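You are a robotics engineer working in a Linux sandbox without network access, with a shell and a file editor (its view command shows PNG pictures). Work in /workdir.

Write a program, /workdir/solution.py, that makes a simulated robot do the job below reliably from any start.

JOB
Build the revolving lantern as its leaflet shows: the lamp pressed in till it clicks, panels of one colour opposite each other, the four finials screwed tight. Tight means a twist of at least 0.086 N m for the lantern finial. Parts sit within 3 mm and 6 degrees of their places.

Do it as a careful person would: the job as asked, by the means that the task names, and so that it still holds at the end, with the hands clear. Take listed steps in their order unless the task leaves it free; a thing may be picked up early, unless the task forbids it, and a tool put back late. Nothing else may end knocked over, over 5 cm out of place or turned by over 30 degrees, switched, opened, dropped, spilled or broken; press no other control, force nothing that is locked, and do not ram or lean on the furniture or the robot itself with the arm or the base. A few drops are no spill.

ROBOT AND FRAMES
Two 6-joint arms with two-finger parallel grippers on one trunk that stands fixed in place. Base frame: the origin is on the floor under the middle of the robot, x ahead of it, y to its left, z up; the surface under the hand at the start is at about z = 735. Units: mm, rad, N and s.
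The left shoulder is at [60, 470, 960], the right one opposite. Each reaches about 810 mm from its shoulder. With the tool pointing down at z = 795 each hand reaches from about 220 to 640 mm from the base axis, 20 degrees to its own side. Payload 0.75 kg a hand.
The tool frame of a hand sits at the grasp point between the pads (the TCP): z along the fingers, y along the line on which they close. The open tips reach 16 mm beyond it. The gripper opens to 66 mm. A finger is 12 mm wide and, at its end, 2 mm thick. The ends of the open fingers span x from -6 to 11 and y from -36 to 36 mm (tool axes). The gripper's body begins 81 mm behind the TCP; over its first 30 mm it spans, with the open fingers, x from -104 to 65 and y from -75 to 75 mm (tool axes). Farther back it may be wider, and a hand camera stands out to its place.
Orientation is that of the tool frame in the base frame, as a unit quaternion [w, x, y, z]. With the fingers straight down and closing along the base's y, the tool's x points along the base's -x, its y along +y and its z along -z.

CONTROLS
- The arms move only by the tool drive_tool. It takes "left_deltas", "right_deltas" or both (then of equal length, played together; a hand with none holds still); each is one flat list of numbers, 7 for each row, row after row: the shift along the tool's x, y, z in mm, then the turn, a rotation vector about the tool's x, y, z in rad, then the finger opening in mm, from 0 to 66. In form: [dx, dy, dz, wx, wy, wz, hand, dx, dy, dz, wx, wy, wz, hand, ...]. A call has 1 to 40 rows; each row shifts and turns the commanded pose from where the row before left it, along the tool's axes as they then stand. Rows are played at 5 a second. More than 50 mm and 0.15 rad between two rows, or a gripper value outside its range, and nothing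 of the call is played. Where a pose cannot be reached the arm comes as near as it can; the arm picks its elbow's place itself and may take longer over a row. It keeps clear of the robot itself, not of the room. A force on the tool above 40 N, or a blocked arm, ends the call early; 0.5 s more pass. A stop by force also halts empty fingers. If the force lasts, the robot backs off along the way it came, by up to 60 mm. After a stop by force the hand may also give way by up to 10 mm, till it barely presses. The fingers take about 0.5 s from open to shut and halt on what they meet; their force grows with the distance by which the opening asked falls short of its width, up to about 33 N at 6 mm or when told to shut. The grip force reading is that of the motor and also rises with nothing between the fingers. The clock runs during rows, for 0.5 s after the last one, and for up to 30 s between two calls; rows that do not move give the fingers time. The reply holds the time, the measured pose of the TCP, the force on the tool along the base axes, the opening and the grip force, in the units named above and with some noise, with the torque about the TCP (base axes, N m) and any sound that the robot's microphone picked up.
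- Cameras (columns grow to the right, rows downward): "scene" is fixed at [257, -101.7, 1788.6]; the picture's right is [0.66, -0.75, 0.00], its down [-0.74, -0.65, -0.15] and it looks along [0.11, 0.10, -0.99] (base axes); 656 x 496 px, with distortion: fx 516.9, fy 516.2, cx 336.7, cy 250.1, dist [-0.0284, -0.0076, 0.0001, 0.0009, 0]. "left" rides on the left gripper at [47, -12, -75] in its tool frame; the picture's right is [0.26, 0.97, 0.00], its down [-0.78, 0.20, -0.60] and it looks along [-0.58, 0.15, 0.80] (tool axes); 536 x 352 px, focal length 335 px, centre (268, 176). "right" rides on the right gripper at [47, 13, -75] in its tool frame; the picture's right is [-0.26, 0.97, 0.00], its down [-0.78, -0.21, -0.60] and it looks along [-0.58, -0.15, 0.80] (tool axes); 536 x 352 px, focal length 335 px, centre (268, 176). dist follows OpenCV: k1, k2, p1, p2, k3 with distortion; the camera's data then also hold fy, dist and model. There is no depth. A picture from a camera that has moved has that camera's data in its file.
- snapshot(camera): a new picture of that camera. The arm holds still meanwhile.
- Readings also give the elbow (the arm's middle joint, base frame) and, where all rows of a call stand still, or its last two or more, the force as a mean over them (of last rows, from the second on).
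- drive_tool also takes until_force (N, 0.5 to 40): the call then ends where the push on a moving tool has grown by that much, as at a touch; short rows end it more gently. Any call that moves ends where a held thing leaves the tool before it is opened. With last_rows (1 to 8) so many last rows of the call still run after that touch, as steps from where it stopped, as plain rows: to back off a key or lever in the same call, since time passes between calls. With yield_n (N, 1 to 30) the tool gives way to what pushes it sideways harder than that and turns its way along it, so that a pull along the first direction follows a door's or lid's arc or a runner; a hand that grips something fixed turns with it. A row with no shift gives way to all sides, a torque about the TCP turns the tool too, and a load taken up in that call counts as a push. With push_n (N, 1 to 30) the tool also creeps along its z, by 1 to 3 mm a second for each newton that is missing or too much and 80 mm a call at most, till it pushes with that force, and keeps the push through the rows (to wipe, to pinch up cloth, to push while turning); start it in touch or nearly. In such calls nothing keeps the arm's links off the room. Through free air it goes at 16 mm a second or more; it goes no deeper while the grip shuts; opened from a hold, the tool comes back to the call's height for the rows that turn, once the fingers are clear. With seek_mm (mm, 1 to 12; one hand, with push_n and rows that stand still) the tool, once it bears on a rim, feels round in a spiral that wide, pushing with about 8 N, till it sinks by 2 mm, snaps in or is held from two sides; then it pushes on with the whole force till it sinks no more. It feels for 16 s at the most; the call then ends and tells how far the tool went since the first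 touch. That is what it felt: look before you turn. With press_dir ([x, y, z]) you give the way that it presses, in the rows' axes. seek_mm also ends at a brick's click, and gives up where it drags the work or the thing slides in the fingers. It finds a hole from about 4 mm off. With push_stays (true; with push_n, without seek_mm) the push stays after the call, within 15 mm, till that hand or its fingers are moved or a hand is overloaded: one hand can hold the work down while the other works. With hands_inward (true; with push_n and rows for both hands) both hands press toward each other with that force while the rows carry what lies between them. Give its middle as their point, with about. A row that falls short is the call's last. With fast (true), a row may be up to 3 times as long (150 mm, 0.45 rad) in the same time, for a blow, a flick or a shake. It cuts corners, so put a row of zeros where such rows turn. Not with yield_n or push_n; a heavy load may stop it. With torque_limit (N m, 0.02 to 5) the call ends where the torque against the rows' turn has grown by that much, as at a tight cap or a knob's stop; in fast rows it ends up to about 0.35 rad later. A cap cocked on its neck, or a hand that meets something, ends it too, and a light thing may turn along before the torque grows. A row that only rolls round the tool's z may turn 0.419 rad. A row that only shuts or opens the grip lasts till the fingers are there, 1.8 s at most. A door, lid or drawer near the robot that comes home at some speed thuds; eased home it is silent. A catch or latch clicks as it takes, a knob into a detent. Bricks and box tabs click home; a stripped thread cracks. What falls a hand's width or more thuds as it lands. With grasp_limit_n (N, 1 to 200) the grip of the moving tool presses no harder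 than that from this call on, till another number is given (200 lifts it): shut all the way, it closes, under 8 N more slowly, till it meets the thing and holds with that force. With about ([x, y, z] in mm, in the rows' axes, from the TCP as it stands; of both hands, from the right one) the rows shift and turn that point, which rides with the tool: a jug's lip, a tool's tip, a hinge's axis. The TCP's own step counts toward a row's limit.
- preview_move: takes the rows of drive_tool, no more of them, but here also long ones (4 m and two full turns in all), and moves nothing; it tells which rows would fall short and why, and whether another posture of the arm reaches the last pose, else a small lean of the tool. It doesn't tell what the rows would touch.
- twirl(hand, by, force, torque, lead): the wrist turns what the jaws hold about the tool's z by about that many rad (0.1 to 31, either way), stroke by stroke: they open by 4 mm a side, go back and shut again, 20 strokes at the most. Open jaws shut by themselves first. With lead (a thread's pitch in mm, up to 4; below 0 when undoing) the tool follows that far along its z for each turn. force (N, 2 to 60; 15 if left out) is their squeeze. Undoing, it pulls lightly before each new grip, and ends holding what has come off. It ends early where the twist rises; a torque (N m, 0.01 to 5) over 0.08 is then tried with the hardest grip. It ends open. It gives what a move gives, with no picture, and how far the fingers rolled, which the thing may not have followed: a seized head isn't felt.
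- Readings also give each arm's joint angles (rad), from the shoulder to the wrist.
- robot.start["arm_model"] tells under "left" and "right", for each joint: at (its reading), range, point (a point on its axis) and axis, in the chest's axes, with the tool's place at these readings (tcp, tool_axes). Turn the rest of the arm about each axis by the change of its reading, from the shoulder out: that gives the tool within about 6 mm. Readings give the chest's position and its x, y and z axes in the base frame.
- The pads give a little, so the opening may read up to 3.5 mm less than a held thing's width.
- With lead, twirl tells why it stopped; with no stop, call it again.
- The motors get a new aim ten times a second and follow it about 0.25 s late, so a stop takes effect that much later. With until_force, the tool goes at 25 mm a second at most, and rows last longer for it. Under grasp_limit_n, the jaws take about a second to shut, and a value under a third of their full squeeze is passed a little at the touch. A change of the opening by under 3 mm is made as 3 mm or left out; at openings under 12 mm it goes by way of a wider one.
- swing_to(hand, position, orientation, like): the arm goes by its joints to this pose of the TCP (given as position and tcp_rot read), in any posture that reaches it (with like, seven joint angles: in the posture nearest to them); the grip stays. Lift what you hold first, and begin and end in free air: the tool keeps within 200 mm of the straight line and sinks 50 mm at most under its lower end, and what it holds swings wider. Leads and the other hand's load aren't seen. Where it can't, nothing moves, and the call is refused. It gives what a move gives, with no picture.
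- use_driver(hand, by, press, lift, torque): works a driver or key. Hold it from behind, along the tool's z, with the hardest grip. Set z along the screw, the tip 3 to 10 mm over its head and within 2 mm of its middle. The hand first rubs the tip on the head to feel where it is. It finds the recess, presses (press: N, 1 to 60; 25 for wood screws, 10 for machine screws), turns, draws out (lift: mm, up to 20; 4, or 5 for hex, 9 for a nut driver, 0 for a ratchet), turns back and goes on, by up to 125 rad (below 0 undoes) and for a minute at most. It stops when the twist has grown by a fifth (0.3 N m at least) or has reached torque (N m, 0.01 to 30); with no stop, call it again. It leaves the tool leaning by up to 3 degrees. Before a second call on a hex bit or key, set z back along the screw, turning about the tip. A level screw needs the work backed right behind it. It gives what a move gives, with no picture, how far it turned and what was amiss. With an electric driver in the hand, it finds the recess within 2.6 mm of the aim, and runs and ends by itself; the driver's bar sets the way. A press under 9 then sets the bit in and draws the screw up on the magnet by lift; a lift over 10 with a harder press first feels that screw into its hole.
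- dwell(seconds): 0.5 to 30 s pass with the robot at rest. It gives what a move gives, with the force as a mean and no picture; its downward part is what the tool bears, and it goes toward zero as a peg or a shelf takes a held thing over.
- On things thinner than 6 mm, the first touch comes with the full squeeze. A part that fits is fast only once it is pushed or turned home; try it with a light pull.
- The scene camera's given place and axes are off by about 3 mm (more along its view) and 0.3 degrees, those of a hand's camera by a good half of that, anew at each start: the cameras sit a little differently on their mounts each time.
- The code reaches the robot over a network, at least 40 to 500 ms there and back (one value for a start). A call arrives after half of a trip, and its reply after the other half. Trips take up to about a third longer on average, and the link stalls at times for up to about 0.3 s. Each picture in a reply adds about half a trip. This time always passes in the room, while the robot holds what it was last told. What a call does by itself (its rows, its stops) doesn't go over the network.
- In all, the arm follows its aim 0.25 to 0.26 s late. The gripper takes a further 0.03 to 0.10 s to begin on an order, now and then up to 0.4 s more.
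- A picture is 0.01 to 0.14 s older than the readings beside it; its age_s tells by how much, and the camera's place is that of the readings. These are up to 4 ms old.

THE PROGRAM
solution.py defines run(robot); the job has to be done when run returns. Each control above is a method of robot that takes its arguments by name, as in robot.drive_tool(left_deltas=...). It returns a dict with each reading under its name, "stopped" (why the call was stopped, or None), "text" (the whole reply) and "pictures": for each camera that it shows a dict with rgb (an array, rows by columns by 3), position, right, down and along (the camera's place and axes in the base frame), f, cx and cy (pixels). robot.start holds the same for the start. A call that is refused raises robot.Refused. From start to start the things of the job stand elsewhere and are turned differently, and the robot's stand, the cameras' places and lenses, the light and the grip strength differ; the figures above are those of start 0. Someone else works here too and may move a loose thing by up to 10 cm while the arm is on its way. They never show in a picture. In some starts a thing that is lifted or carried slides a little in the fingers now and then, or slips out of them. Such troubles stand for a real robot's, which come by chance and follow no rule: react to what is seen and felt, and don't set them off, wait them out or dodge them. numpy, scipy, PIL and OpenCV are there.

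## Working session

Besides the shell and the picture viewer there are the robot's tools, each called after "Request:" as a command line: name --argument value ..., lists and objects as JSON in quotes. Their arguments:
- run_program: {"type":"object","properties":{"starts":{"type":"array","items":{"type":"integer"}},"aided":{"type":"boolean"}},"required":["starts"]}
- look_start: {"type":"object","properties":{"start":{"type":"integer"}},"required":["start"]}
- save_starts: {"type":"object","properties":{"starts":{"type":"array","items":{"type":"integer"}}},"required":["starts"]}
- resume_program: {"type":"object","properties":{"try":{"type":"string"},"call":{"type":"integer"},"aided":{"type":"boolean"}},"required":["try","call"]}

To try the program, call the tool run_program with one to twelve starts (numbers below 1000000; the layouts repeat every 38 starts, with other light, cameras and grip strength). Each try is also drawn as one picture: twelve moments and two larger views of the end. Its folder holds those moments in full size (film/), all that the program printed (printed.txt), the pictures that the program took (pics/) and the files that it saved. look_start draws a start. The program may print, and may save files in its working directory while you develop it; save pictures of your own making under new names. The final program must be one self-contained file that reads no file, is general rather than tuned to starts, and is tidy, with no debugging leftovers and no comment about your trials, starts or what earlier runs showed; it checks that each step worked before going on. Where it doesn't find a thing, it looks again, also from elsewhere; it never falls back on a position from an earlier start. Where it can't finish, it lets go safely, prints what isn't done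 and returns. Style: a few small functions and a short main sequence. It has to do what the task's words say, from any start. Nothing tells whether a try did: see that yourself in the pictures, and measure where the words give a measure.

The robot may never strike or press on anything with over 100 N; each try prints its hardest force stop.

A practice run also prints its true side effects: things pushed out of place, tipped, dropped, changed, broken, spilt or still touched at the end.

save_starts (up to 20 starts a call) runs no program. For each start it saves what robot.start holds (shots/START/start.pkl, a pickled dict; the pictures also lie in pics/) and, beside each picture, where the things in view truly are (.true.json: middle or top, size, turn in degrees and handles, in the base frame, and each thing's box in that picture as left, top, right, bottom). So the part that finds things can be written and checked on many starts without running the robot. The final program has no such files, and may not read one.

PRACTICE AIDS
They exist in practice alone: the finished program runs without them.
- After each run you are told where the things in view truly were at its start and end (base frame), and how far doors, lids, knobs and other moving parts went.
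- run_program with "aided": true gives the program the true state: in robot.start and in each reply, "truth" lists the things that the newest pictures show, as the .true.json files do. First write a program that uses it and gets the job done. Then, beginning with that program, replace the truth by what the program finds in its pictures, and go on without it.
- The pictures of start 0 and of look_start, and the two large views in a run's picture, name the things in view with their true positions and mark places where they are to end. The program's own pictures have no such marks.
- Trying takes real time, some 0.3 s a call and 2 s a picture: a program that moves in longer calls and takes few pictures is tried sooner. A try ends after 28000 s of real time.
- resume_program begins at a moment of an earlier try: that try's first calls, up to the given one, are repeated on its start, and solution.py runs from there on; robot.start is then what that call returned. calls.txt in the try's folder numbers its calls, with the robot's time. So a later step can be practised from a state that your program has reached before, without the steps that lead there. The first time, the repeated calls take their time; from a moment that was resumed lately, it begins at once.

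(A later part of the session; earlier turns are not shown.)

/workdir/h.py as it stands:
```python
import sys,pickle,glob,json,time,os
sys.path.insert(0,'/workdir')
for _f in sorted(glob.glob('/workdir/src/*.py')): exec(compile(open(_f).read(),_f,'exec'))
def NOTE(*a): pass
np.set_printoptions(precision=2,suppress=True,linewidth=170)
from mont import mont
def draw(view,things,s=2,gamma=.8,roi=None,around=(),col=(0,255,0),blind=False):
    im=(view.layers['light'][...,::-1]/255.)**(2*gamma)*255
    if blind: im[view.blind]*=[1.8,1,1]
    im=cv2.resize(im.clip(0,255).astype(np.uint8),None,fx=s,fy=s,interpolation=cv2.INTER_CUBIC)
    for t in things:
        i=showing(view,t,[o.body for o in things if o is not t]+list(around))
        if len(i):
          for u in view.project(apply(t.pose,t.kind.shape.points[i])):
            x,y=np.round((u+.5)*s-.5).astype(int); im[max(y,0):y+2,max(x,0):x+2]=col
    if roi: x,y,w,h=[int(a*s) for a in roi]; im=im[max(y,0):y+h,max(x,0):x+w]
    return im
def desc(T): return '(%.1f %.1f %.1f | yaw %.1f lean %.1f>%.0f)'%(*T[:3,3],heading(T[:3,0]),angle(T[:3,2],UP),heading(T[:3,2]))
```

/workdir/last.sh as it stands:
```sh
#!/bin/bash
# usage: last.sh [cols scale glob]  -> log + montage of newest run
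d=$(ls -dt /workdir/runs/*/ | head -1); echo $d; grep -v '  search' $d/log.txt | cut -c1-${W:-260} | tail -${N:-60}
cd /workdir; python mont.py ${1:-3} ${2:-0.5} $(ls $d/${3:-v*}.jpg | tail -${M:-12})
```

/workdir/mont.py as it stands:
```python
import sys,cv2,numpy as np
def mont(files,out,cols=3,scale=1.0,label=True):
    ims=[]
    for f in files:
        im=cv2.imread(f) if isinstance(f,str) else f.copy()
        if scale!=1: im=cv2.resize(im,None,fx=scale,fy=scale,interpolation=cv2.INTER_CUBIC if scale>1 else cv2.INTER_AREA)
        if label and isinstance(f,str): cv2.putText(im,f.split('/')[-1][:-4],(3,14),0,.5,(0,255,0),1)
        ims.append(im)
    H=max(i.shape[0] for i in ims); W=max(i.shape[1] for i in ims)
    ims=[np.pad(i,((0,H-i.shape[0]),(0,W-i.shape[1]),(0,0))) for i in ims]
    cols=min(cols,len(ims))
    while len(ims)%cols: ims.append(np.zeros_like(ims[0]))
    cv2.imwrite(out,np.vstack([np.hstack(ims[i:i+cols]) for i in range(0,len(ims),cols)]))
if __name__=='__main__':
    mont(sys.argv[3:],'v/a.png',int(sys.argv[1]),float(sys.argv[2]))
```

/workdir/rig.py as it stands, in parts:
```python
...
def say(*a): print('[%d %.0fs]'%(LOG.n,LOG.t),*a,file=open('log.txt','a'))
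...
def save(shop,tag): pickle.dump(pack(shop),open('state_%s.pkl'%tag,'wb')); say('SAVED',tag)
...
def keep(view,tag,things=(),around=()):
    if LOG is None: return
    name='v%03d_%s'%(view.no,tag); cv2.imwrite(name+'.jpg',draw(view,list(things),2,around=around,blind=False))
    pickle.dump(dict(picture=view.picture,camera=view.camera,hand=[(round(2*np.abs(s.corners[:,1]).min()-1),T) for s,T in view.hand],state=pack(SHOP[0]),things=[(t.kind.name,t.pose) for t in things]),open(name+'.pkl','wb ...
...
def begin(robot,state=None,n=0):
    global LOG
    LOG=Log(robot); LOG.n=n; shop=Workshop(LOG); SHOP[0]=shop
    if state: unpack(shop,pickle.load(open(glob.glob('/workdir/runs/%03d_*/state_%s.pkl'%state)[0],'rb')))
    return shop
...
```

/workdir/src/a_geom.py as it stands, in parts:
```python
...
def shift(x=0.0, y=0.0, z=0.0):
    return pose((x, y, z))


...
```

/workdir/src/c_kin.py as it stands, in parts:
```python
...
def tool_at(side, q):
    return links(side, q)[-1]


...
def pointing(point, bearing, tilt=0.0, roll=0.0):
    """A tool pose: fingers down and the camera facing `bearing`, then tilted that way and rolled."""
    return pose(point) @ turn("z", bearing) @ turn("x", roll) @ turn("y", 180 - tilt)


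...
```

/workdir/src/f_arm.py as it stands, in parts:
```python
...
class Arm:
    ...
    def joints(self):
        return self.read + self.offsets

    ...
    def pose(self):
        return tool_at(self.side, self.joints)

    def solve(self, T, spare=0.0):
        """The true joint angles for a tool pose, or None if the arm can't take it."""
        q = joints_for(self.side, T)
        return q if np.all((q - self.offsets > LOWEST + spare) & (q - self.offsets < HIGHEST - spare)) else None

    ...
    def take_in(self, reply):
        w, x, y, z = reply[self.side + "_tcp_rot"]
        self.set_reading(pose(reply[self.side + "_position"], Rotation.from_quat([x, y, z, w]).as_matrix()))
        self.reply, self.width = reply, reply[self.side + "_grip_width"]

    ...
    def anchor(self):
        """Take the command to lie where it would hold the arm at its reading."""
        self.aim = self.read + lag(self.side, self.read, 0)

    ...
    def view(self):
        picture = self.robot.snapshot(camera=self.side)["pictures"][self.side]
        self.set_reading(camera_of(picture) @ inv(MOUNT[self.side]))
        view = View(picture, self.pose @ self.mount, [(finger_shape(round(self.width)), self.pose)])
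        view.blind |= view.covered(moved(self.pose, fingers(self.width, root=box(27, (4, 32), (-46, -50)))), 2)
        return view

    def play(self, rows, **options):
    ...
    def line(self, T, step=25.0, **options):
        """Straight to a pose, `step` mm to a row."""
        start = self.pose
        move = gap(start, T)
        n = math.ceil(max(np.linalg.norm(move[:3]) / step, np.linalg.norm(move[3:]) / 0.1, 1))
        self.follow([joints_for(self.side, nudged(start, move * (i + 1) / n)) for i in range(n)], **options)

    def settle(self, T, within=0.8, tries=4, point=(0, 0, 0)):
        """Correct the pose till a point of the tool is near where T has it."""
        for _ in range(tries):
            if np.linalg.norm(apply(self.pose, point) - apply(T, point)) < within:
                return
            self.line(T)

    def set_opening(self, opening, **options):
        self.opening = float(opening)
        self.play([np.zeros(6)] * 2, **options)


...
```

Request:
resume_program --try "021_start3" --call 507 --aided true

```text
start 3: the program ran to its end; ended at 944 s after 3 calls; force stops 0; side effects: lantern roof is still touched; picture: runs/022_start3/film.png
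truly, at the start (base frame, mm): lantern base middle [504.0, -116.0, 759.0], turned 3.0 degrees; lantern drum middle [311.0, -127.0, 775.0], turned -42.0 degrees; lantern post middle [355.0, 194.0, 815.0], turned -90.0 degrees; lantern post middle [355.0, 144.0, 815.0], turned -90.0 degrees; lantern post middle [355.0, 94.0, 815.0], turned -90.0 degrees; lantern post middle [356.0, 44.0, 815.0], turned -90.0 degrees; red lantern panel middle [458.0, 135.0, 795.0], turned -90.0 degrees; yellow lantern panel middle [554.0, 136.0, 795.0], turned -90.0 degrees; red lantern panel middle [506.0, 136.0, 795.0], turned -90.0 degrees; yellow lantern panel middle [602.0, 136.0, 795.0], turned -90.0 degrees; lantern roof middle [590.0, -302.0, 760.0], turned 37.0 degrees; spindle lamp middle [405.0, -53.0, 758.0], turned -150.0 degrees; lantern finial middle [319.0, -9.0, 753.0], turned 115.0 degrees; lantern finial middle [425.0, 64.0, 753.0], turned 127.0 degrees; lantern finial middle [334.0, -309.0, 753.0], turned -89.0 degrees; lantern finial middle [435.0, -360.0, 744.0], turned -146.0 degrees
truly, at the end (base frame, mm): lantern base middle [351.0, -228.0, 759.0], turned -2.0 degrees; lantern drum middle [352.0, -228.0, 816.0], turned 14.0 degrees; lantern post middle [401.0, -182.0, 827.0], turned 178.0 degrees; lantern post middle [301.0, -178.0, 827.0], turned -92.0 degrees; lantern post middle [297.0, -278.0, 827.0], turned -3.0 degrees; lantern post middle [397.0, -282.0, 827.0], turned 88.0 degrees; red lantern panel middle [347.0, -280.0, 828.0], turned 177.0 degrees; yellow lantern panel middle [299.0, -227.0, 828.0], turned -92.0 degrees; red lantern panel middle [351.0, -180.0, 828.0], turned 177.0 degrees; yellow lantern panel middle [399.0, -231.0, 828.0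], turned -92.0 degrees; lantern roof middle [346.0, -233.0, 897.0], turned 88.0 degrees; lantern finial middle [398.0, -184.0, 905.0], turned -85.0 degrees; lantern finial middle [481.0, -474.0, 747.0], turned -32.0 degrees; lantern finial middle [433.0, -473.0, 747.0], turned -135.0 degrees; lantern finial middle [430.0, -424.0, 747.0], turned -56.0 degrees; lantern work board middle [592.0, -49.0, 749.0], turned -90.0 degrees
```

```bash
cd /workdir; M=6 W=700 ./last.sh 3 0.5
```

```text
/workdir/runs/022_start3/
[508 944s]   >> twirl {'stopped': 'the grip shut on nothing', 'fingers rolled': 5.76, 'strokes': 5}
[508 944s]  (55.9 50.8 156.1 | yaw 42.9 lean 177.3>-174) 0.0 [-0.05, -0.01, -0.02] [-0.5, -0.5, 1.2]
[510 944s] [{'name': 'lantern finial', 'centre': [398.0, -184.0, 905.0], 'size': [19.0, 19.0, 25.0], 'yaw': -85.0, 'tilt': 3, 'foot_top_z': [892.0, 918.0]}]
```

```bash
cd /workdir; cat runs/022_start3/replies.txt | head -30 | cut -c1-600
```

```text
#508 twirl {'hand': 'right', 'by': 8, 'force': 15, 'torque': 0.11, 'lead': 0.8}
time_s: 943.5
left_position: [332.3, -77.6, 964.7]
left_tcp_rot: [0.33, 0.484, 0.79, -0.178]
left_contact_force: [0.0, -0.5, 0.0]
left_mean force: [-0.01, -0.34, -0.09]
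left_moment: [0.01, 0.01, 0.0]
left_grip_width: 65.9
left_gripper_force: 0.0
left_joint angles: [1.127, 0.466, 0.0, 1.421, -0.12, 0.492, 0.112]
left_elbow: [140.9, 300.0, 1200.9]
right_position: [418.1, -168.4, 898.6]
right_tcp_rot: [0.016, 0.922, 0.388, -0.015]
right_contact_force: [-0.5, -0.5, 1.2]
right_mean force: [-0.65, -0.63, 1.25]
right_moment: [-0.05, -0.01, -0.02]
right_grip_width: 0.0
right_gripper_force: 0.3
right_joint angles: [0.709, 0.487, 0.0, 1.421, -0.021, 1.272, 3.061]
right_elbow: [207.0, -344.0, 1197.0]
chest position: [-0.0, 0.2, 960.0]
chest axes: [[1.0, 0.0, 0.0], [0.0, 1.0, 0.0], [0.0, 0.0, 1.0]]
fingers rolled: 5.76
strokes: 5
stopped: the grip shut on nothing
#509 snapshot {'camera': 'right'}
taken
#510 snapshot {'camera': 'left'}
taken
```

View /workdir/runs/022_start3/film.png

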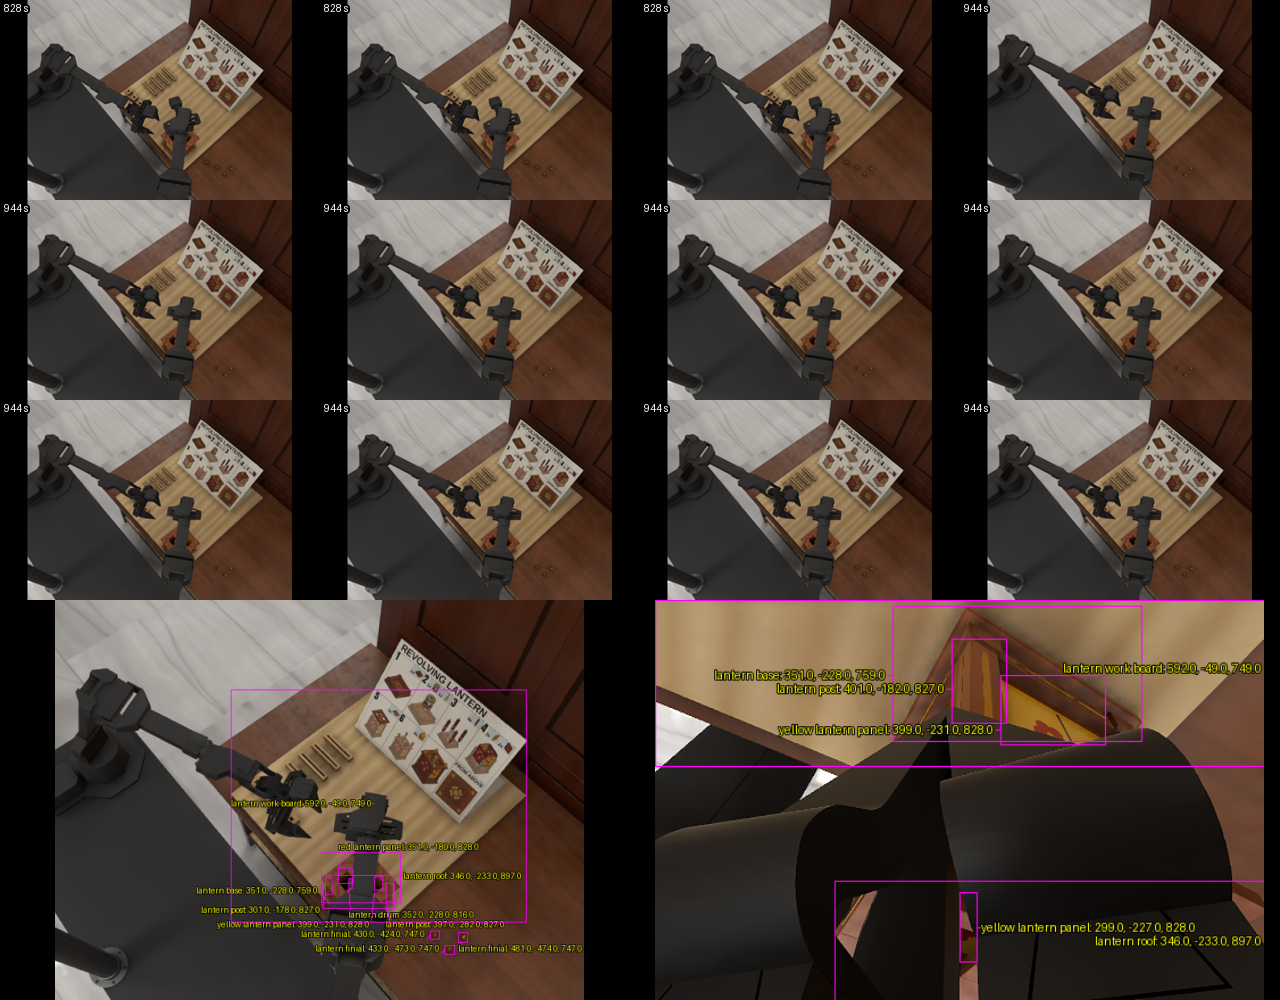

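```bash
cd /workdir; cat > solution.py <<'E'
import sys; sys.path.insert(0,'/workdir')
from rig import *
def run(robot):
    shop=begin(robot,(21,'on'),507)
    base=shop.base; arm=shop.right; f=arm.held
    def rep(tag,look=True):
        r=arm.reply
        if look: arm.view()
        tr=[(t['name'][8:12],t['centre'],t['yaw'],t['tilt']) for t in (shop.robot.truth or []) if ('finial' in t['name'] or 'roof' in t['name']) and t['centre'][2]>850]
        say(tag,desc(inv(base.pose)@arm.pose),'q6 %.2f'%arm.read[5],arm.width,r['right_moment'],r.get('right_mean force'),tr if look else '')
    def roll(a,**k):
        n=math.ceil(abs(a)/.4); rows=[np.r_[0,0,0,0,0,a/n]]*n+[np.zeros(6)]*2
        arm.aim[5]+=a
        return arm.play(rows,**k)
    rep('start')
    for i in range(3): roll(0.9); rep('roll')
    for s in range(3):
        arm.held=None; arm.set_opening(28); rep('open')
        roll(-5.4); rep('back')
        arm.set_opening(0); rep('shut')
        for i in range(3): roll(1.8); rep('roll')
    keep(arm.view(),'end'); keep(shop.left.view(),'endl')
E
```

```text
(no output)
```

Request:
resume_program --try "021_start3" --call 507 --aided true

```text
start 3: the program ran to its end; ended at 902 s after 45 calls; force stops 0; side effects: lantern roof is still touched; lantern finial0 is still touched; picture: runs/023_start3/film.png
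truly, at the start (base frame, mm): lantern base middle [504.0, -116.0, 759.0], turned 3.0 degrees; lantern drum middle [311.0, -127.0, 775.0], turned -42.0 degrees; lantern post middle [355.0, 194.0, 815.0], turned -90.0 degrees; lantern post middle [355.0, 144.0, 815.0], turned -90.0 degrees; lantern post middle [355.0, 94.0, 815.0], turned -90.0 degrees; lantern post middle [356.0, 44.0, 815.0], turned -90.0 degrees; red lantern panel middle [458.0, 135.0, 795.0], turned -90.0 degrees; yellow lantern panel middle [554.0, 136.0, 795.0], turned -90.0 degrees; red lantern panel middle [506.0, 136.0, 795.0], turned -90.0 degrees; yellow lantern panel middle [602.0, 136.0, 795.0], turned -90.0 degrees; lantern roof middle [590.0, -302.0, 760.0], turned 37.0 degrees; spindle lamp middle [405.0, -53.0, 758.0], turned -150.0 degrees; lantern finial middle [319.0, -9.0, 753.0], turned 115.0 degrees; lantern finial middle [425.0, 64.0, 753.0], turned 127.0 degrees; lantern finial middle [334.0, -309.0, 753.0], turned -89.0 degrees; lantern finial middle [435.0, -360.0, 744.0], turned -146.0 degrees
truly, at the end (base frame, mm): lantern base middle [359.0, -216.0, 759.0], turned 0.0 degrees; lantern drum middle [360.0, -216.0, 816.0], turned 15.0 degrees; lantern post middle [410.0, -166.0, 827.0], turned 176.0 degrees; lantern post middle [309.0, -165.0, 826.0], turned -90.0 degrees; lantern post middle [309.0, -266.0, 826.0], turned 0.0 degrees; lantern post middle [409.0, -266.0, 826.0], turned 90.0 degrees; red lantern panel middle [359.0, -266.0, 826.0], turned 179.0 degrees; yellow lantern panel middle [310.0, -216.0, 826.0], turned -90.0 degrees; red lantern panel middle [359.0, -165.0, 826.0], turned 180.0 degrees; yellow lantern panel middle [409.0, -217.0, 826.0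], turned -90.0 degrees; lantern roof middle [360.0, -215.0, 896.0], turned 89.0 degrees; spindle lamp middle [359.0, -216.0, 805.0], turned -84.0 degrees; lantern finial middle [410.0, -166.0, 903.0], turned -53.0 degrees; lantern finial middle [481.0, -474.0, 747.0], turned -32.0 degrees; lantern finial middle [433.0, -473.0, 747.0], turned -135.0 degrees; lantern finial middle [430.0, -424.0, 747.0], turned -56.0 degrees
```

```bash
cd /workdir; M=6 W=700 ./last.sh 3 0.5
```

```text
/workdir/runs/023_start3/
[508 858s] start (48.3 49.6 164.2 | yaw -145.5 lean 178.2>-163) q6 0.08 16.6 [-0.17, 0.14, 0.03] None [('roof', [360.0, -217.0, 896.0], 89.0, 0), ('fini', [409.0, -168.0, 905.0], -78.0, 1)]
[510 860s] roll (48.5 51.8 163.8 | yaw 163.2 lean 178.3>-179) q6 0.98 16.6 [0.04, 0.1, 0.07] [-0.6, -0.37, 2.99] [('roof', [360.0, -216.0, 896.0], 90.0, 0), ('fini', [409.0, -167.0, 905.0], -129.0, 0)]
[512 862s] roll (49.2 52.9 163.6 | yaw 111.8 lean 178.4>179) q6 1.88 16.6 [0.3, -0.22, 0.09] [-1.8, -1.51, 1.39] [('roof', [360.0, -216.0, 896.0], 90.0, 0), ('fini', [409.0, -166.0, 905.0], 179.0, 0)]
[514 864s] roll (50.2 51.5 163.4 | yaw 60.6 lean 178.5>-170) q6 2.77 16.6 [0.16, -0.19, 0.07] [-0.63, -0.98, 2.74] [('roof', [360.0, -217.0, 896.0], 89.0, 0), ('fini', [409.0, -168.0, 905.0], 127.0, 1)]
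[516 865s] open (49.7 51.4 163.0 | yaw 60.3 lean 178.5>-170) q6 2.78 27.7 [0.02, 0.01, 0.1] [0.15, -0.47, 2.17] [('roof', [360.0, -216.0, 896.0], 90.0, 0), ('fini', [410.0, -167.0, 905.0], 127.0, 0)]
[518 869s] back (48.9 50.7 160.7 | yaw 9.1 lean 178.0>-165) q6 -2.62 27.7 [0.02, -0.06, -0.07] [-0.19, 0.26, 1.17] [('roof', [360.0, -216.0, 896.0], 90.0, 0), ('fini', [410.0, -167.0, 905.0], 127.0, 0)]
[520 870s] shut (48.9 50.8 160.6 | yaw 9.1 lean 178.0>-166) q6 -2.62 16.9 [-0.04, 0.02, 0.0] [0.96, 1.19, 2.02] [('roof', [360.0, -216.0, 896.0], 89.0, 0), ('fini', [410.0, -167.0, 905.0], 124.0, 0)]
[522 872s] roll (48.6 51.2 160.7 | yaw -93.6 lean 178.1>-169) q6 -0.82 16.9 [0.17, -0.14, 0.09] [-0.88, -1.0, -0.04] [('roof', [359.0, -217.0, 896.0], 90.0, 0), ('fini', [408.0, -168.0, 905.0], 19.0, 1)]
[524 874s] roll (48.1 52.0 160.7 | yaw 163.2 lean 178.0>-169) q6 0.98 16.6 [0.14, 0.08, 0.06] [0.93, 1.04, 0.63] [('roof', [359.0, -216.0, 896.0], 91.0, 0), ('fini', [407.0, -166.0, 905.0], -84.0, 1)]
[526 876s] roll (48.7 50.7 160.5 | yaw 60.5 lean 177.9>-162) q6 2.77 16.9 [0.01, -0.06, 0.07] [-2.64, -2.91, 0.2] [('roof', [359.0, -216.0, 896.0], 90.0, 0), ('fini', [409.0, -167.0, 904.0], 172.0, 0)]
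[528 878s] open (48.7 50.6 160.4 | yaw 60.3 lean 177.9>-162) q6 2.77 27.7 [-0.02, -0.06, 0.08] [-1.39, -1.32, 0.63] [('roof', [360.0, -216.0, 896.0], 90.0, 0), ('fini', [410.0, -166.0, 904.0], 173.0, 0)]
[530 882s] back (50.6 48.6 160.1 | yaw 8.8 lean 178.0>-166) q6 -2.62 27.7 [0.03, -0.02, -0.05] [0.84, 0.45, 1.0] [('roof', [360.0, -215.0, 896.0], 90.0, 0), ('fini', [410.0, -166.0, 904.0], -151.0, 0)]
[532 883s] shut (50.2 49.0 160.2 | yaw 8.9 lean 178.0>-166) q6 -2.62 16.6 [-0.03, -0.13, -0.07] [-0.21, -0.6, 1.12] [('roof', [360.0, -218.0, 896.0], 90.0, 0), ('fini', [410.0, -169.0, 904.0], -150.0, 1)]
[534 885s] roll (48.5 51.0 160.2 | yaw -93.5 lean 178.1>-168) q6 -0.82 16.6 [0.21, -0.22, 0.12] [-1.36, -1.43, 0.02] [('roof', [358.0, -216.0, 896.0], 89.0, 0), ('fini', [408.0, -167.0, 904.0], 108.0, 1)]
[536 887s] roll (47.9 51.9 160.1 | yaw 163.3 lean 178.0>-169) q6 0.98 16.6 [0.0, 0.11, 0.07] [1.5, 1.64, 2.04] [('roof', [358.0, -215.0, 896.0], 90.0, 0), ('fini', [407.0, -166.0, 904.0], 5.0, 1)]
[538 889s] roll (48.7 51.5 160.0 | yaw 60.6 lean 178.2>-167) q6 2.77 16.6 [-0.01, -0.03, 0.13] [0.77, 0.3, 1.15] [('roof', [359.0, -215.0, 896.0], 89.0, 0), ('fini', [409.0, -166.0, 904.0], -98.0, 0)]
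[540 890s] open (47.7 50.8 160.2 | yaw 60.6 lean 177.7>-163) q6 2.77 27.7 [0.04, -0.09, 0.09] [-2.3, -1.52, 1.47] [('roof', [360.0, -216.0, 897.0], 88.0, 1), ('fini', [411.0, -169.0, 904.0], -96.0, 1)]
[542 894s] back (49.7 48.5 160.3 | yaw 8.7 lean 177.7>-164) q6 -2.61 27.7 [0.05, 0.01, -0.1] [0.18, -0.68, 0.94] [('roof', [360.0, -216.0, 896.0], 90.0, 0), ('fini', [410.0, -166.0, 904.0], -91.0, 0)]
[544 896s] shut (49.3 48.6 160.3 | yaw 8.7 lean 177.6>-164) q6 -2.61 17.6 [0.06, -0.11, -0.05] [-2.52, -2.31, 0.19] [('roof', [359.0, -218.0, 896.0], 89.0, 0), ('fini', [410.0, -169.0, 904.0], -91.0, 1)]
[546 898s] roll (48.8 50.6 160.1 | yaw -93.6 lean 178.1>-161) q6 -0.82 17.6 [0.11, -0.22, 0.09] [0.72, -0.02, 0.02] [('roof', [359.0, -218.0, 896.0], 90.0, 0), ('fini', [409.0, -169.0, 904.0], 164.0, 1)]
[548 900s] roll (48.3 51.7 160.3 | yaw 163.5 lean 178.0>-168) q6 0.97 16.6 [0.03, -0.13, 0.12] [-0.23, -0.49, -0.02] [('roof', [359.0, -216.0, 896.0], 91.0, 0), ('fini', [407.0, -166.0, 903.0], 52.0, 1)]
[550 902s] roll (49.5 51.3 159.9 | yaw 60.2 lean 178.1>-164) q6 2.78 16.9 [0.16, -0.17, 0.09] [1.07, 0.7, 0.18] [('roof', [360.0, -215.0, 896.0], 89.0, 0), ('fini', [410.0, -166.0, 903.0], -53.0, 0)]
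```

```bash
cd /workdir; cat > solution.py <<'E'
import sys; sys.path.insert(0,'/workdir')
from rig import *
def run(robot):
    shop=begin(robot,(21,'on'),550)
    base=shop.base; arm=shop.right; f=arm.held; arm.held=None; arm.take_in(robot.start); arm.anchor()
    def rep(tag,look=True):
        r=arm.reply
        if look: arm.view()
        tr=[(t['name'][8:12],t['centre'],t['yaw'],t['tilt']) for t in (shop.robot.truth or []) if ('finial' in t['name'] or 'roof' in t['name']) and t['centre'][2]>850]
        say(tag,desc(inv(base.pose)@arm.pose),'q6 %.2f'%arm.read[5],arm.width,r['right_moment'],r.get('right_mean force'),tr if look else '')
    def roll(a,step=.4,**k):
        n=math.ceil(abs(a)/step); rows=[np.r_[0,0,0,0,0,a/n]]*n+[np.zeros(6)]*2
        arm.aim[5]+=a
        return arm.play(rows,**k)
    def centre():
        T=base.pose@pointing((50,50,164),0); q=arm.solve(T,-1); q[5]=arm.joints[5]; arm.settle(tool_at('right',q),1,2)
    rep('start')
    for s in range(4):
        arm.set_opening(32); centre(); rep('open')
        roll(-2.7-arm.read[5]); centre(); rep('back')
        arm.set_opening(0); rep('shut',0)
        for i in range(6):
            ok=roll(0.9,.2,torque_limit=.12); rep('roll',i%2 or not ok)
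            if not ok: break
        if not ok: break
    save(shop,'tight')
    keep(arm.view(),'end'); keep(shop.left.view(),'endl')
E
```

```text
(no output)
```

Request:
resume_program --try "023_start3" --call 550 --aided true

```text
start 3: the program ran to its end; ended at 990 s after 72 calls; force stops 0; side effects: lantern finial0 is still touched; picture: runs/024_start3/film.png
truly, at the start (base frame, mm): lantern base middle [504.0, -116.0, 759.0], turned 3.0 degrees; lantern drum middle [311.0, -127.0, 775.0], turned -42.0 degrees; lantern post middle [355.0, 194.0, 815.0], turned -90.0 degrees; lantern post middle [355.0, 144.0, 815.0], turned -90.0 degrees; lantern post middle [355.0, 94.0, 815.0], turned -90.0 degrees; lantern post middle [356.0, 44.0, 815.0], turned -90.0 degrees; red lantern panel middle [458.0, 135.0, 795.0], turned -90.0 degrees; yellow lantern panel middle [554.0, 136.0, 795.0], turned -90.0 degrees; red lantern panel middle [506.0, 136.0, 795.0], turned -90.0 degrees; yellow lantern panel middle [602.0, 136.0, 795.0], turned -90.0 degrees; lantern roof middle [590.0, -302.0, 760.0], turned 37.0 degrees; spindle lamp middle [405.0, -53.0, 758.0], turned -150.0 degrees; lantern finial middle [319.0, -9.0, 753.0], turned 115.0 degrees; lantern finial middle [425.0, 64.0, 753.0], turned 127.0 degrees; lantern finial middle [334.0, -309.0, 753.0], turned -89.0 degrees; lantern finial middle [435.0, -360.0, 744.0], turned -146.0 degrees
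truly, at the end (base frame, mm): lantern base middle [359.0, -223.0, 759.0], turned -4.0 degrees; lantern post middle [412.0, -178.0, 830.0], turned 174.0 degrees; lantern post middle [312.0, -170.0, 827.0], turned -94.0 degrees; lantern post middle [306.0, -271.0, 827.0], turned -3.0 degrees; lantern post middle [406.0, -277.0, 827.0], turned 86.0 degrees; red lantern panel middle [356.0, -274.0, 826.0], turned 176.0 degrees; yellow lantern panel middle [309.0, -220.0, 826.0], turned -93.0 degrees; red lantern panel middle [361.0, -174.0, 827.0], turned 176.0 degrees; yellow lantern panel middle [408.0, -228.0, 828.0], turned -94.0 degrees; lantern roof middle [359.0, -226.0, 898.0], turned 86.0 degrees; lantern finial middle [412.0, -180.0, 904.0], turned -94.0 degrees; lantern finial middle [481.0, -474.0, 747.0], turned -32.0 degrees; lantern finial middle [433.0, -473.0, 747.0], turned -135.0 degrees; lantern finial middle [430.0, -424.0, 747.0], turned -56.0 degrees; lantern work board middle [592.0, -49.0, 749.0], turned -90.0 degrees; lantern leaflet middle [790.0, -47.0, 877.0], turned -90.0 degrees
```

```bash
cd /workdir; M=6 W=700 ./last.sh 3 0.5
```

```text
/workdir/runs/024_start3/
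[551 902s] start (49.3 51.1 159.9 | yaw 60.2 lean 178.1>-164) q6 2.78 16.9 [0.2, -0.15, 0.07] None [('roof', [360.0, -215.0, 896.0], 89.0, 0), ('fini', [410.0, -166.0, 903.0], -53.0, 0)]
[555 905s] open (48.7 49.4 162.4 | yaw 60.2 lean 179.5>-153) q6 2.78 31.7 [0.06, -0.03, -0.01] None [('roof', [360.0, -215.0, 896.0], 89.0, 0), ('fini', [410.0, -166.0, 903.0], -50.0, 0)]
[559 910s] back (48.5 48.9 162.7 | yaw 14.2 lean 179.7>-147) q6 -2.70 31.7 [-0.09, 0.03, 0.05] None [('roof', [360.0, -215.0, 896.0], 89.0, 0), ('fini', [410.0, -166.0, 903.0], -50.0, 0)]
[560 912s] shut (49.0 50.1 164.0 | yaw 14.2 lean 179.7>-157) q6 -2.69 16.9 [0.12, -0.01, 0.07] [-1.11, -0.75, -0.45] 
[561 914s] roll (49.4 51.0 164.3 | yaw -37.3 lean 179.8>115) q6 -1.80 16.9 [0.07, 0.08, 0.1] [0.61, 0.88, -0.14] 
[563 916s] roll (49.2 50.1 164.7 | yaw -88.9 lean 179.8>89) q6 -0.90 16.9 [0.13, 0.03, 0.08] [-0.64, -0.4, 0.09] [('roof', [360.0, -219.0, 897.0], 89.0, 1), ('fini', [410.0, -170.0, 905.0], -155.0, 2)]
[564 918s] roll (50.1 51.2 166.2 | yaw -140.1 lean 179.8>77) q6 -0.00 16.9 [0.04, -0.19, 0.09] [-1.49, -1.55, -3.15] 
[566 920s] roll (50.1 50.6 166.2 | yaw 168.3 lean 179.8>41) q6 0.90 16.6 [-0.07, -0.04, 0.07] [1.93, 1.19, -2.26] [('roof', [359.0, -217.0, 898.0], 89.0, 1), ('fini', [408.0, -167.0, 906.0], 102.0, 1)]
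[567 922s] roll (50.6 51.0 166.6 | yaw 116.7 lean 179.7>50) q6 1.80 16.6 [-0.24, 0.14, 0.09] [4.26, 3.37, -1.44] 
[569 924s] roll (50.9 50.5 166.3 | yaw 65.3 lean 179.7>43) q6 2.70 16.6 [-0.08, -0.02, 0.13] [2.49, 2.26, -2.1] [('roof', [359.0, -216.0, 898.0], 89.0, 2), ('fini', [412.0, -166.0, 906.0], -1.0, 1)]
[573 927s] open (49.5 48.4 163.3 | yaw 65.1 lean 179.8>-64) q6 2.70 31.7 [-0.03, -0.09, -0.04] None [('roof', [359.0, -216.0, 896.0], 89.0, 0), ('fini', [410.0, -166.0, 902.0], 2.0, 0)]
[577 932s] back (49.8 48.5 162.2 | yaw 14.5 lean 179.8>-95) q6 -2.70 31.7 [0.0, 0.09, -0.04] None [('roof', [359.0, -216.0, 896.0], 89.0, 0), ('fini', [410.0, -166.0, 902.0], 2.0, 0)]
[578 934s] shut (49.8 49.5 162.9 | yaw 14.6 lean 179.8>-94) q6 -2.70 17.3 [0.08, 0.03, 0.05] [3.57, 3.07, -0.27] 
[579 936s] roll (49.8 50.1 163.1 | yaw -36.9 lean 179.8>-34) q6 -1.80 16.9 [0.03, 0.06, 0.03] [1.78, 1.76, -0.23] 
[581 938s] roll (48.7 48.9 162.8 | yaw -88.2 lean 179.8>-89) q6 -0.91 16.9 [-0.06, -0.05, 0.11] [1.24, 0.99, 0.15] [('roof', [359.0, -218.0, 897.0], 88.0, 1), ('fini', [409.0, -170.0, 903.0], -109.0, 2)]
[582 940s] roll (48.7 50.6 163.7 | yaw -140.1 lean 180.0>-38) q6 -0.00 16.6 [0.19, 0.02, 0.09] [-0.22, -0.09, 0.02] 
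[584 942s] roll (48.4 50.4 163.7 | yaw 168.7 lean 179.9>-101) q6 0.90 16.6 [0.16, -0.03, 0.08] [1.2, 1.74, 0.18] [('roof', [358.0, -217.0, 897.0], 89.0, 1), ('fini', [407.0, -168.0, 903.0], 147.0, 1)]
[585 944s] roll (48.7 50.8 164.2 | yaw 117.0 lean 179.9>-72) q6 1.80 16.6 [0.06, 0.09, 0.06] [2.25, 2.13, -0.04] 
[587 946s] roll (48.7 50.0 164.1 | yaw 65.5 lean 179.8>-69) q6 2.70 16.6 [0.08, 0.08, 0.06] [2.07, 2.15, 0.25] [('roof', [359.0, -216.0, 897.0], 89.0, 1), ('fini', [409.0, -167.0, 904.0], 43.0, 0)]
[590 948s] open (50.0 49.2 164.5 | yaw 65.0 lean 179.9>-4) q6 2.70 31.7 [-0.1, 0.02, -0.02] None [('roof', [360.0, -216.0, 896.0], 89.0, 0), ('fini', [410.0, -166.0, 902.0], 45.0, 0)]
[592 952s] back (50.4 49.1 164.5 | yaw 14.0 lean 179.9>-3) q6 -2.69 31.7 [0.01, -0.1, -0.06] [-0.5, -0.23, 0.25] [('roof', [360.0, -216.0, 896.0], 89.0, 0), ('fini', [410.0, -166.0, 902.0], 45.0, 0)]
[593 953s] shut (50.9 50.4 164.7 | yaw 14.0 lean 179.7>83) q6 -2.70 17.6 [-0.09, 0.06, -0.04] [-0.49, 0.08, 0.11] 
[594 956s] roll (50.7 50.1 164.7 | yaw -36.5 lean 179.9>99) q6 -1.81 17.6 [-0.03, -0.09, 0.15] [-2.75, -2.18, -0.13] 
[596 958s] roll (50.0 49.5 164.1 | yaw -88.2 lean 179.8>75) q6 -0.91 17.6 [-0.16, 0.13, 0.13] [1.76, 2.37, 0.95] [('roof', [360.0, -216.0, 896.0], 88.0, 0), ('fini', [410.0, -168.0, 901.0], -58.0, 1)]
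[597 960s] roll (50.3 49.9 164.4 | yaw -139.9 lean 179.8>131) q6 -0.01 17.6 [-0.18, 0.05, 0.11] [-0.11, -0.06, -0.41] 
[599 962s] roll (49.7 49.4 164.2 | yaw 168.4 lean 179.9>-152) q6 0.90 17.6 [0.0, 0.17, 0.07] [-2.51, -1.68, 0.14] [('roof', [360.0, -217.0, 896.0], 88.0, 0), ('fini', [410.0, -169.0, 901.0], -162.0, 1)]
[600 964s] roll (50.2 50.0 164.5 | yaw 116.9 lean 179.8>158) q6 1.79 17.6 [0.0, 0.17, 0.06] [-4.16, -2.99, -0.07] 
[602 966s] roll (50.0 50.0 164.2 | yaw 65.1 lean 179.9>156) q6 2.70 17.6 [0.04, 0.12, 0.07] [-1.27, -0.54, 0.29] [('roof', [360.0, -217.0, 896.0], 89.0, 0), ('fini', [410.0, -169.0, 901.0], 95.0, 1)]
[606 969s] open (50.5 48.4 163.9 | yaw 65.2 lean 179.7>-88) q6 2.70 31.7 [0.06, -0.08, -0.01] None [('roof', [360.0, -216.0, 896.0], 89.0, 0), ('fini', [410.0, -167.0, 901.0], 96.0, 0)]
[610 975s] back (49.6 49.2 163.5 | yaw 14.1 lean 179.9>-135) q6 -2.70 31.7 [0.09, -0.03, 0.05] None [('roof', [360.0, -216.0, 896.0], 89.0, 0), ('fini', [410.0, -167.0, 901.0], 96.0, 0)]
[611 976s] shut (49.9 49.7 164.5 | yaw 14.2 lean 179.9>-115) q6 -2.69 18.0 [0.11, 0.0, 0.06] [-1.54, -1.57, -0.53] 
[612 979s] roll (50.5 50.6 164.9 | yaw -37.2 lean 179.9>110) q6 -1.80 18.0 [-0.04, -0.02, 0.09] [-0.25, -0.15, -0.09] 
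[614 981s] roll (49.8 50.0 164.6 | yaw -88.7 lean 179.8>3) q6 -0.90 18.0 [-0.18, 0.11, 0.13] [0.28, 0.29, 0.05] [('roof', [360.0, -217.0, 897.0], 89.0, 1), ('fini', [410.0, -169.0, 902.0], -7.0, 1)]
[615 983s] roll (50.6 51.3 165.4 | yaw -140.0 lean 179.8>15) q6 -0.00 18.0 [-0.11, 0.04, 0.1] [0.8, 0.43, 0.0] 
[617 985s] roll (50.6 50.3 165.0 | yaw 168.3 lean 179.5>2) q6 0.90 17.6 [-0.12, 0.12, 0.18] [1.44, 1.25, -0.17] [('roof', [359.0, -215.0, 897.0], 88.0, 1), ('fini', [410.0, -168.0, 902.0], -89.0, 1)]
[618 988s] roll (48.8 53.6 166.0 | yaw 116.7 lean 179.6>53) q6 1.80 16.9 [0.08, 0.01, 0.12] [-1.75, -1.12, 0.04] 
[619 990s]   >> drive_tool {'stopped': 'stopped in row 3 (right hand): the held thing left the tool; the commanded pose is now the measured one', 'stopped in row 3 (right hand)': 'the held thing left the tool; the commanded pose is now the measured one'}
[620 990s] roll (49.8 53.6 166.5 | yaw 89.6 lean 179.5>36) q6 2.28 0.0 [0.09, -0.06, 0.06] None [('roof', [359.0, -226.0, 898.0], 86.0, 2), ('fini', [412.0, -180.0, 904.0], -94.0, 2)]
[620 990s] SAVED tight
```

```bash
cd /workdir; cat > solution.py <<'E'
import sys; sys.path.insert(0,'/workdir')
from rig import *
def run(robot):
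    shop=begin(robot,(24,'tight'),610)
    base=shop.base; arm=shop.right; arm.opening=32.; arm.take_in(robot.start); arm.anchor()
    def rep(tag,look=True):
        r=arm.reply; m=[r['right_moment'][2]]
        if look:
            arm.view(); m+=[shop.robot.dwell(seconds=.5)['right_moment'][2] for i in range(2)]
        tr=[(t['name'][8:12],t['centre'],t['yaw'],t['tilt']) for t in (shop.robot.truth or []) if ('finial' in t['name'] or 'roof' in t['name']) and t['centre'][2]>850]
        say(tag,(inv(base.pose)@arm.pose)[:3,3].round(1),'q6 %.2f'%arm.read[5],arm.width,m,r['right_contact_force'],tr if look else '')
    def roll(a,step=.4,**k):
        n=math.ceil(abs(a)/step); rows=[np.r_[0,0,0,0,0,a/n]]*n
        arm.aim[5]+=a
        return arm.play(rows,**k)
    rep('start')
    arm.set_opening(0); rep('shut',0)
    arm.line(shift(z=-3)@arm.pose,trust=0); rep('press')
    roll(2.2); rep('roll')
    for i in range(24):
        ok=roll(0.1); rep('roll',i%2 or not ok)
        if not ok: break
    keep(arm.view(),'end'); keep(shop.left.view(),'endl')
E
```

```text
(no output)
```

Request:
resume_program --try "024_start3" --call 610 --aided true

```text
start 3: the program ran to its end; ended at 1032 s after 74 calls; force stops 0; side effects: lantern finial0 is still touched; picture: runs/025_start3/film.png
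truly, at the start (base frame, mm): lantern base middle [504.0, -116.0, 759.0], turned 3.0 degrees; lantern drum middle [311.0, -127.0, 775.0], turned -42.0 degrees; lantern post middle [355.0, 194.0, 815.0], turned -90.0 degrees; lantern post middle [355.0, 144.0, 815.0], turned -90.0 degrees; lantern post middle [355.0, 94.0, 815.0], turned -90.0 degrees; lantern post middle [356.0, 44.0, 815.0], turned -90.0 degrees; red lantern panel middle [458.0, 135.0, 795.0], turned -90.0 degrees; yellow lantern panel middle [554.0, 136.0, 795.0], turned -90.0 degrees; red lantern panel middle [506.0, 136.0, 795.0], turned -90.0 degrees; yellow lantern panel middle [602.0, 136.0, 795.0], turned -90.0 degrees; lantern roof middle [590.0, -302.0, 760.0], turned 37.0 degrees; spindle lamp middle [405.0, -53.0, 758.0], turned -150.0 degrees; lantern finial middle [319.0, -9.0, 753.0], turned 115.0 degrees; lantern finial middle [425.0, 64.0, 753.0], turned 127.0 degrees; lantern finial middle [334.0, -309.0, 753.0], turned -89.0 degrees; lantern finial middle [435.0, -360.0, 744.0], turned -146.0 degrees
truly, at the end (base frame, mm): lantern base middle [359.0, -217.0, 759.0], turned -1.0 degrees; lantern drum middle [360.0, -217.0, 816.0], turned 15.0 degrees; lantern post middle [410.0, -168.0, 827.0], turned 178.0 degrees; lantern post middle [310.0, -166.0, 826.0], turned -91.0 degrees; lantern post middle [308.0, -266.0, 826.0], turned -1.0 degrees; lantern post middle [408.0, -268.0, 826.0], turned 89.0 degrees; red lantern panel middle [358.0, -267.0, 826.0], turned 179.0 degrees; yellow lantern panel middle [309.0, -216.0, 826.0], turned -91.0 degrees; red lantern panel middle [360.0, -167.0, 826.0], turned 178.0 degrees; yellow lantern panel middle [409.0, -218.0, 826.0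], turned -92.0 degrees; lantern roof middle [359.0, -217.0, 896.0], turned 88.0 degrees; lantern finial middle [410.0, -168.0, 901.0], turned -90.0 degrees; lantern finial middle [481.0, -474.0, 747.0], turned -32.0 degrees; lantern finial middle [433.0, -473.0, 747.0], turned -135.0 degrees; lantern finial middle [430.0, -424.0, 747.0], turned -56.0 degrees; lantern work board middle [592.0, -49.0, 749.0], turned -90.0 degrees
```

```bash
cd /workdir; M=6 W=700 ./last.sh 3 0.5
```

```text
/workdir/runs/025_start3/
[613 977s] start [ 49.5  49.  163.6] q6 -2.70 31.7 [0.04, 0.04, 0.06] [-1.6, -2.0, -1.4] [('roof', [360.0, -216.0, 896.0], 89.0, 0), ('fini', [410.0, -167.0, 901.0], 96.0, 0)]
[614 978s] shut [ 50.1  50.  164.8] q6 -2.70 18.0 [0.04] [-1.7, -1.4, -0.7] 
[618 982s] press [ 52.1  50.7 164.4] q6 -2.69 18.0 [0.04, 0.02, 0.05] [-0.1, -1.1, 4.6] [('roof', [361.0, -216.0, 896.0], 88.0, 0), ('fini', [412.0, -167.0, 901.0], 96.0, 1)]
[622 986s] roll [ 51.3  51.2 163.9] q6 -0.50 18.0 [0.06, 0.04, 0.12] [0.6, 0.5, 3.7] [('roof', [360.0, -216.0, 896.0], 89.0, 1), ('fini', [411.0, -167.0, 901.0], -31.0, 1)]
[623 986s] roll [ 51.5  52.1 163.8] q6 -0.40 18.0 [0.09] [-0.7, 0.9, 4.5] 
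[627 989s] roll [ 51.   51.4 163.7] q6 -0.29 18.0 [0.09, 0.06, 0.1] [3.2, 2.4, 5.3] [('roof', [360.0, -215.0, 896.0], 89.0, 0), ('fini', [411.0, -167.0, 901.0], -43.0, 1)]
[628 990s] roll [ 51.2  52.  163.7] q6 -0.19 18.0 [0.1] [-1.7, -1.2, 3.2] 
[632 993s] roll [ 50.6  51.2 163.5] q6 -0.10 18.0 [0.13, 0.15, 0.07] [-2.4, -1.1, 2.5] [('roof', [359.0, -216.0, 896.0], 89.0, 0), ('fini', [411.0, -167.0, 901.0], -54.0, 0)]
[633 994s] roll [ 51.3  52.2 164. ] q6 -0.00 18.0 [0.09] [-0.1, 0.8, 4.2] 
[637 997s] roll [ 50.9  51.9 163.5] q6 0.10 18.0 [0.12, 0.08, 0.1] [2.2, 2.3, 6.1] [('roof', [360.0, -215.0, 896.0], 89.0, 0), ('fini', [411.0, -167.0, 900.0], -65.0, 0)]
[638 998s] roll [ 51.4  52.2 164. ] q6 0.20 18.0 [0.16] [-0.3, -0.2, 2.9] 
[642 1001s] roll [ 51.   51.9 163.5] q6 0.30 18.0 [0.16, 0.13, 0.14] [0.5, 1.8, 5.0] [('roof', [359.0, -214.0, 897.0], 88.0, 1), ('fini', [411.0, -166.0, 900.0], -77.0, 1)]
[643 1002s] roll [ 51.   52.5 163.7] q6 0.40 18.0 [0.22] [-1.0, -1.7, 2.1] 
[647 1005s] roll [ 50.8  52.1 163.4] q6 0.50 18.0 [0.27, 0.22, 0.17] [2.1, 1.7, 5.3] [('roof', [358.0, -214.0, 896.0], 87.0, 0), ('fini', [411.0, -166.0, 900.0], -87.0, 0)]
[648 1006s] roll [ 51.1  52.6 163.5] q6 0.60 18.0 [0.22] [1.4, 1.5, 4.9] 
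[652 1009s] roll [ 50.7  51.7 163.1] q6 0.70 18.0 [0.18, 0.16, 0.13] [-0.1, 0.7, 3.3] [('roof', [358.0, -214.0, 896.0], 87.0, 0), ('fini', [411.0, -166.0, 900.0], -87.0, 0)]
[653 1010s] roll [ 50.9  52.4 163.2] q6 0.80 18.0 [0.15] [-0.4, -0.3, 2.2] 
[657 1012s] roll [ 50.7  51.8 163.1] q6 0.90 17.6 [0.18, 0.11, 0.1] [-0.5, 0.0, 3.0] [('roof', [358.0, -214.0, 896.0], 87.0, 0), ('fini', [411.0, -166.0, 900.0], -88.0, 0)]
[658 1013s] roll [ 50.9  52.4 163.1] q6 1.00 17.3 [0.18] [-0.4, -0.2, 4.3] 
[662 1016s] roll [ 50.8  51.8 162.7] q6 1.10 17.6 [0.23, 0.22, 0.19] [-0.4, 0.1, 3.9] [('roof', [358.0, -214.0, 896.0], 87.0, 0), ('fini', [411.0, -166.0, 900.0], -88.0, 0)]
[663 1017s] roll [ 50.9  52.5 162.9] q6 1.19 17.6 [0.33] [-0.3, -0.1, 3.9] 
[667 1020s] roll [ 50.1  52.1 162.8] q6 1.30 17.6 [0.37, 0.3, 0.22] [-1.7, -0.4, 3.8] [('roof', [358.0, -214.0, 896.0], 87.0, 0), ('fini', [411.0, -166.0, 900.0], -91.0, 0)]
[668 1021s] roll [ 50.   53.4 162.9] q6 1.39 18.0 [0.3] [1.8, 2.8, 4.7] 
[672 1024s] roll [ 49.1  53.6 162.8] q6 1.50 18.0 [0.2, 0.14, 0.14] [1.8, 3.1, 5.3] [('roof', [359.0, -214.0, 896.0], 88.0, 0), ('fini', [411.0, -167.0, 900.0], -90.0, 0)]
[673 1025s] roll [ 49.6  54.9 163.2] q6 1.60 17.6 [0.07] [1.9, 2.7, 4.1] 
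[677 1028s] roll [ 48.6  55.  162.8] q6 1.70 17.3 [0.19, 0.12, 0.13] [-1.4, 0.5, 2.2] [('roof', [359.0, -215.0, 896.0], 88.0, 0), ('fini', [411.0, -167.0, 900.0], -90.0, 0)]
[678 1029s] roll [ 48.   56.5 163.3] q6 1.80 16.9 [0.18] [0.1, 1.8, 3.2] 
[682 1032s] roll [ 47.6  56.5 163. ] q6 1.91 16.2 [0.06, 0.09, 0.01] [-0.3, 1.1, 3.8] [('roof', [359.0, -217.0, 896.0], 88.0, 0), ('fini', [410.0, -168.0, 901.0], -90.0, 0)]
```

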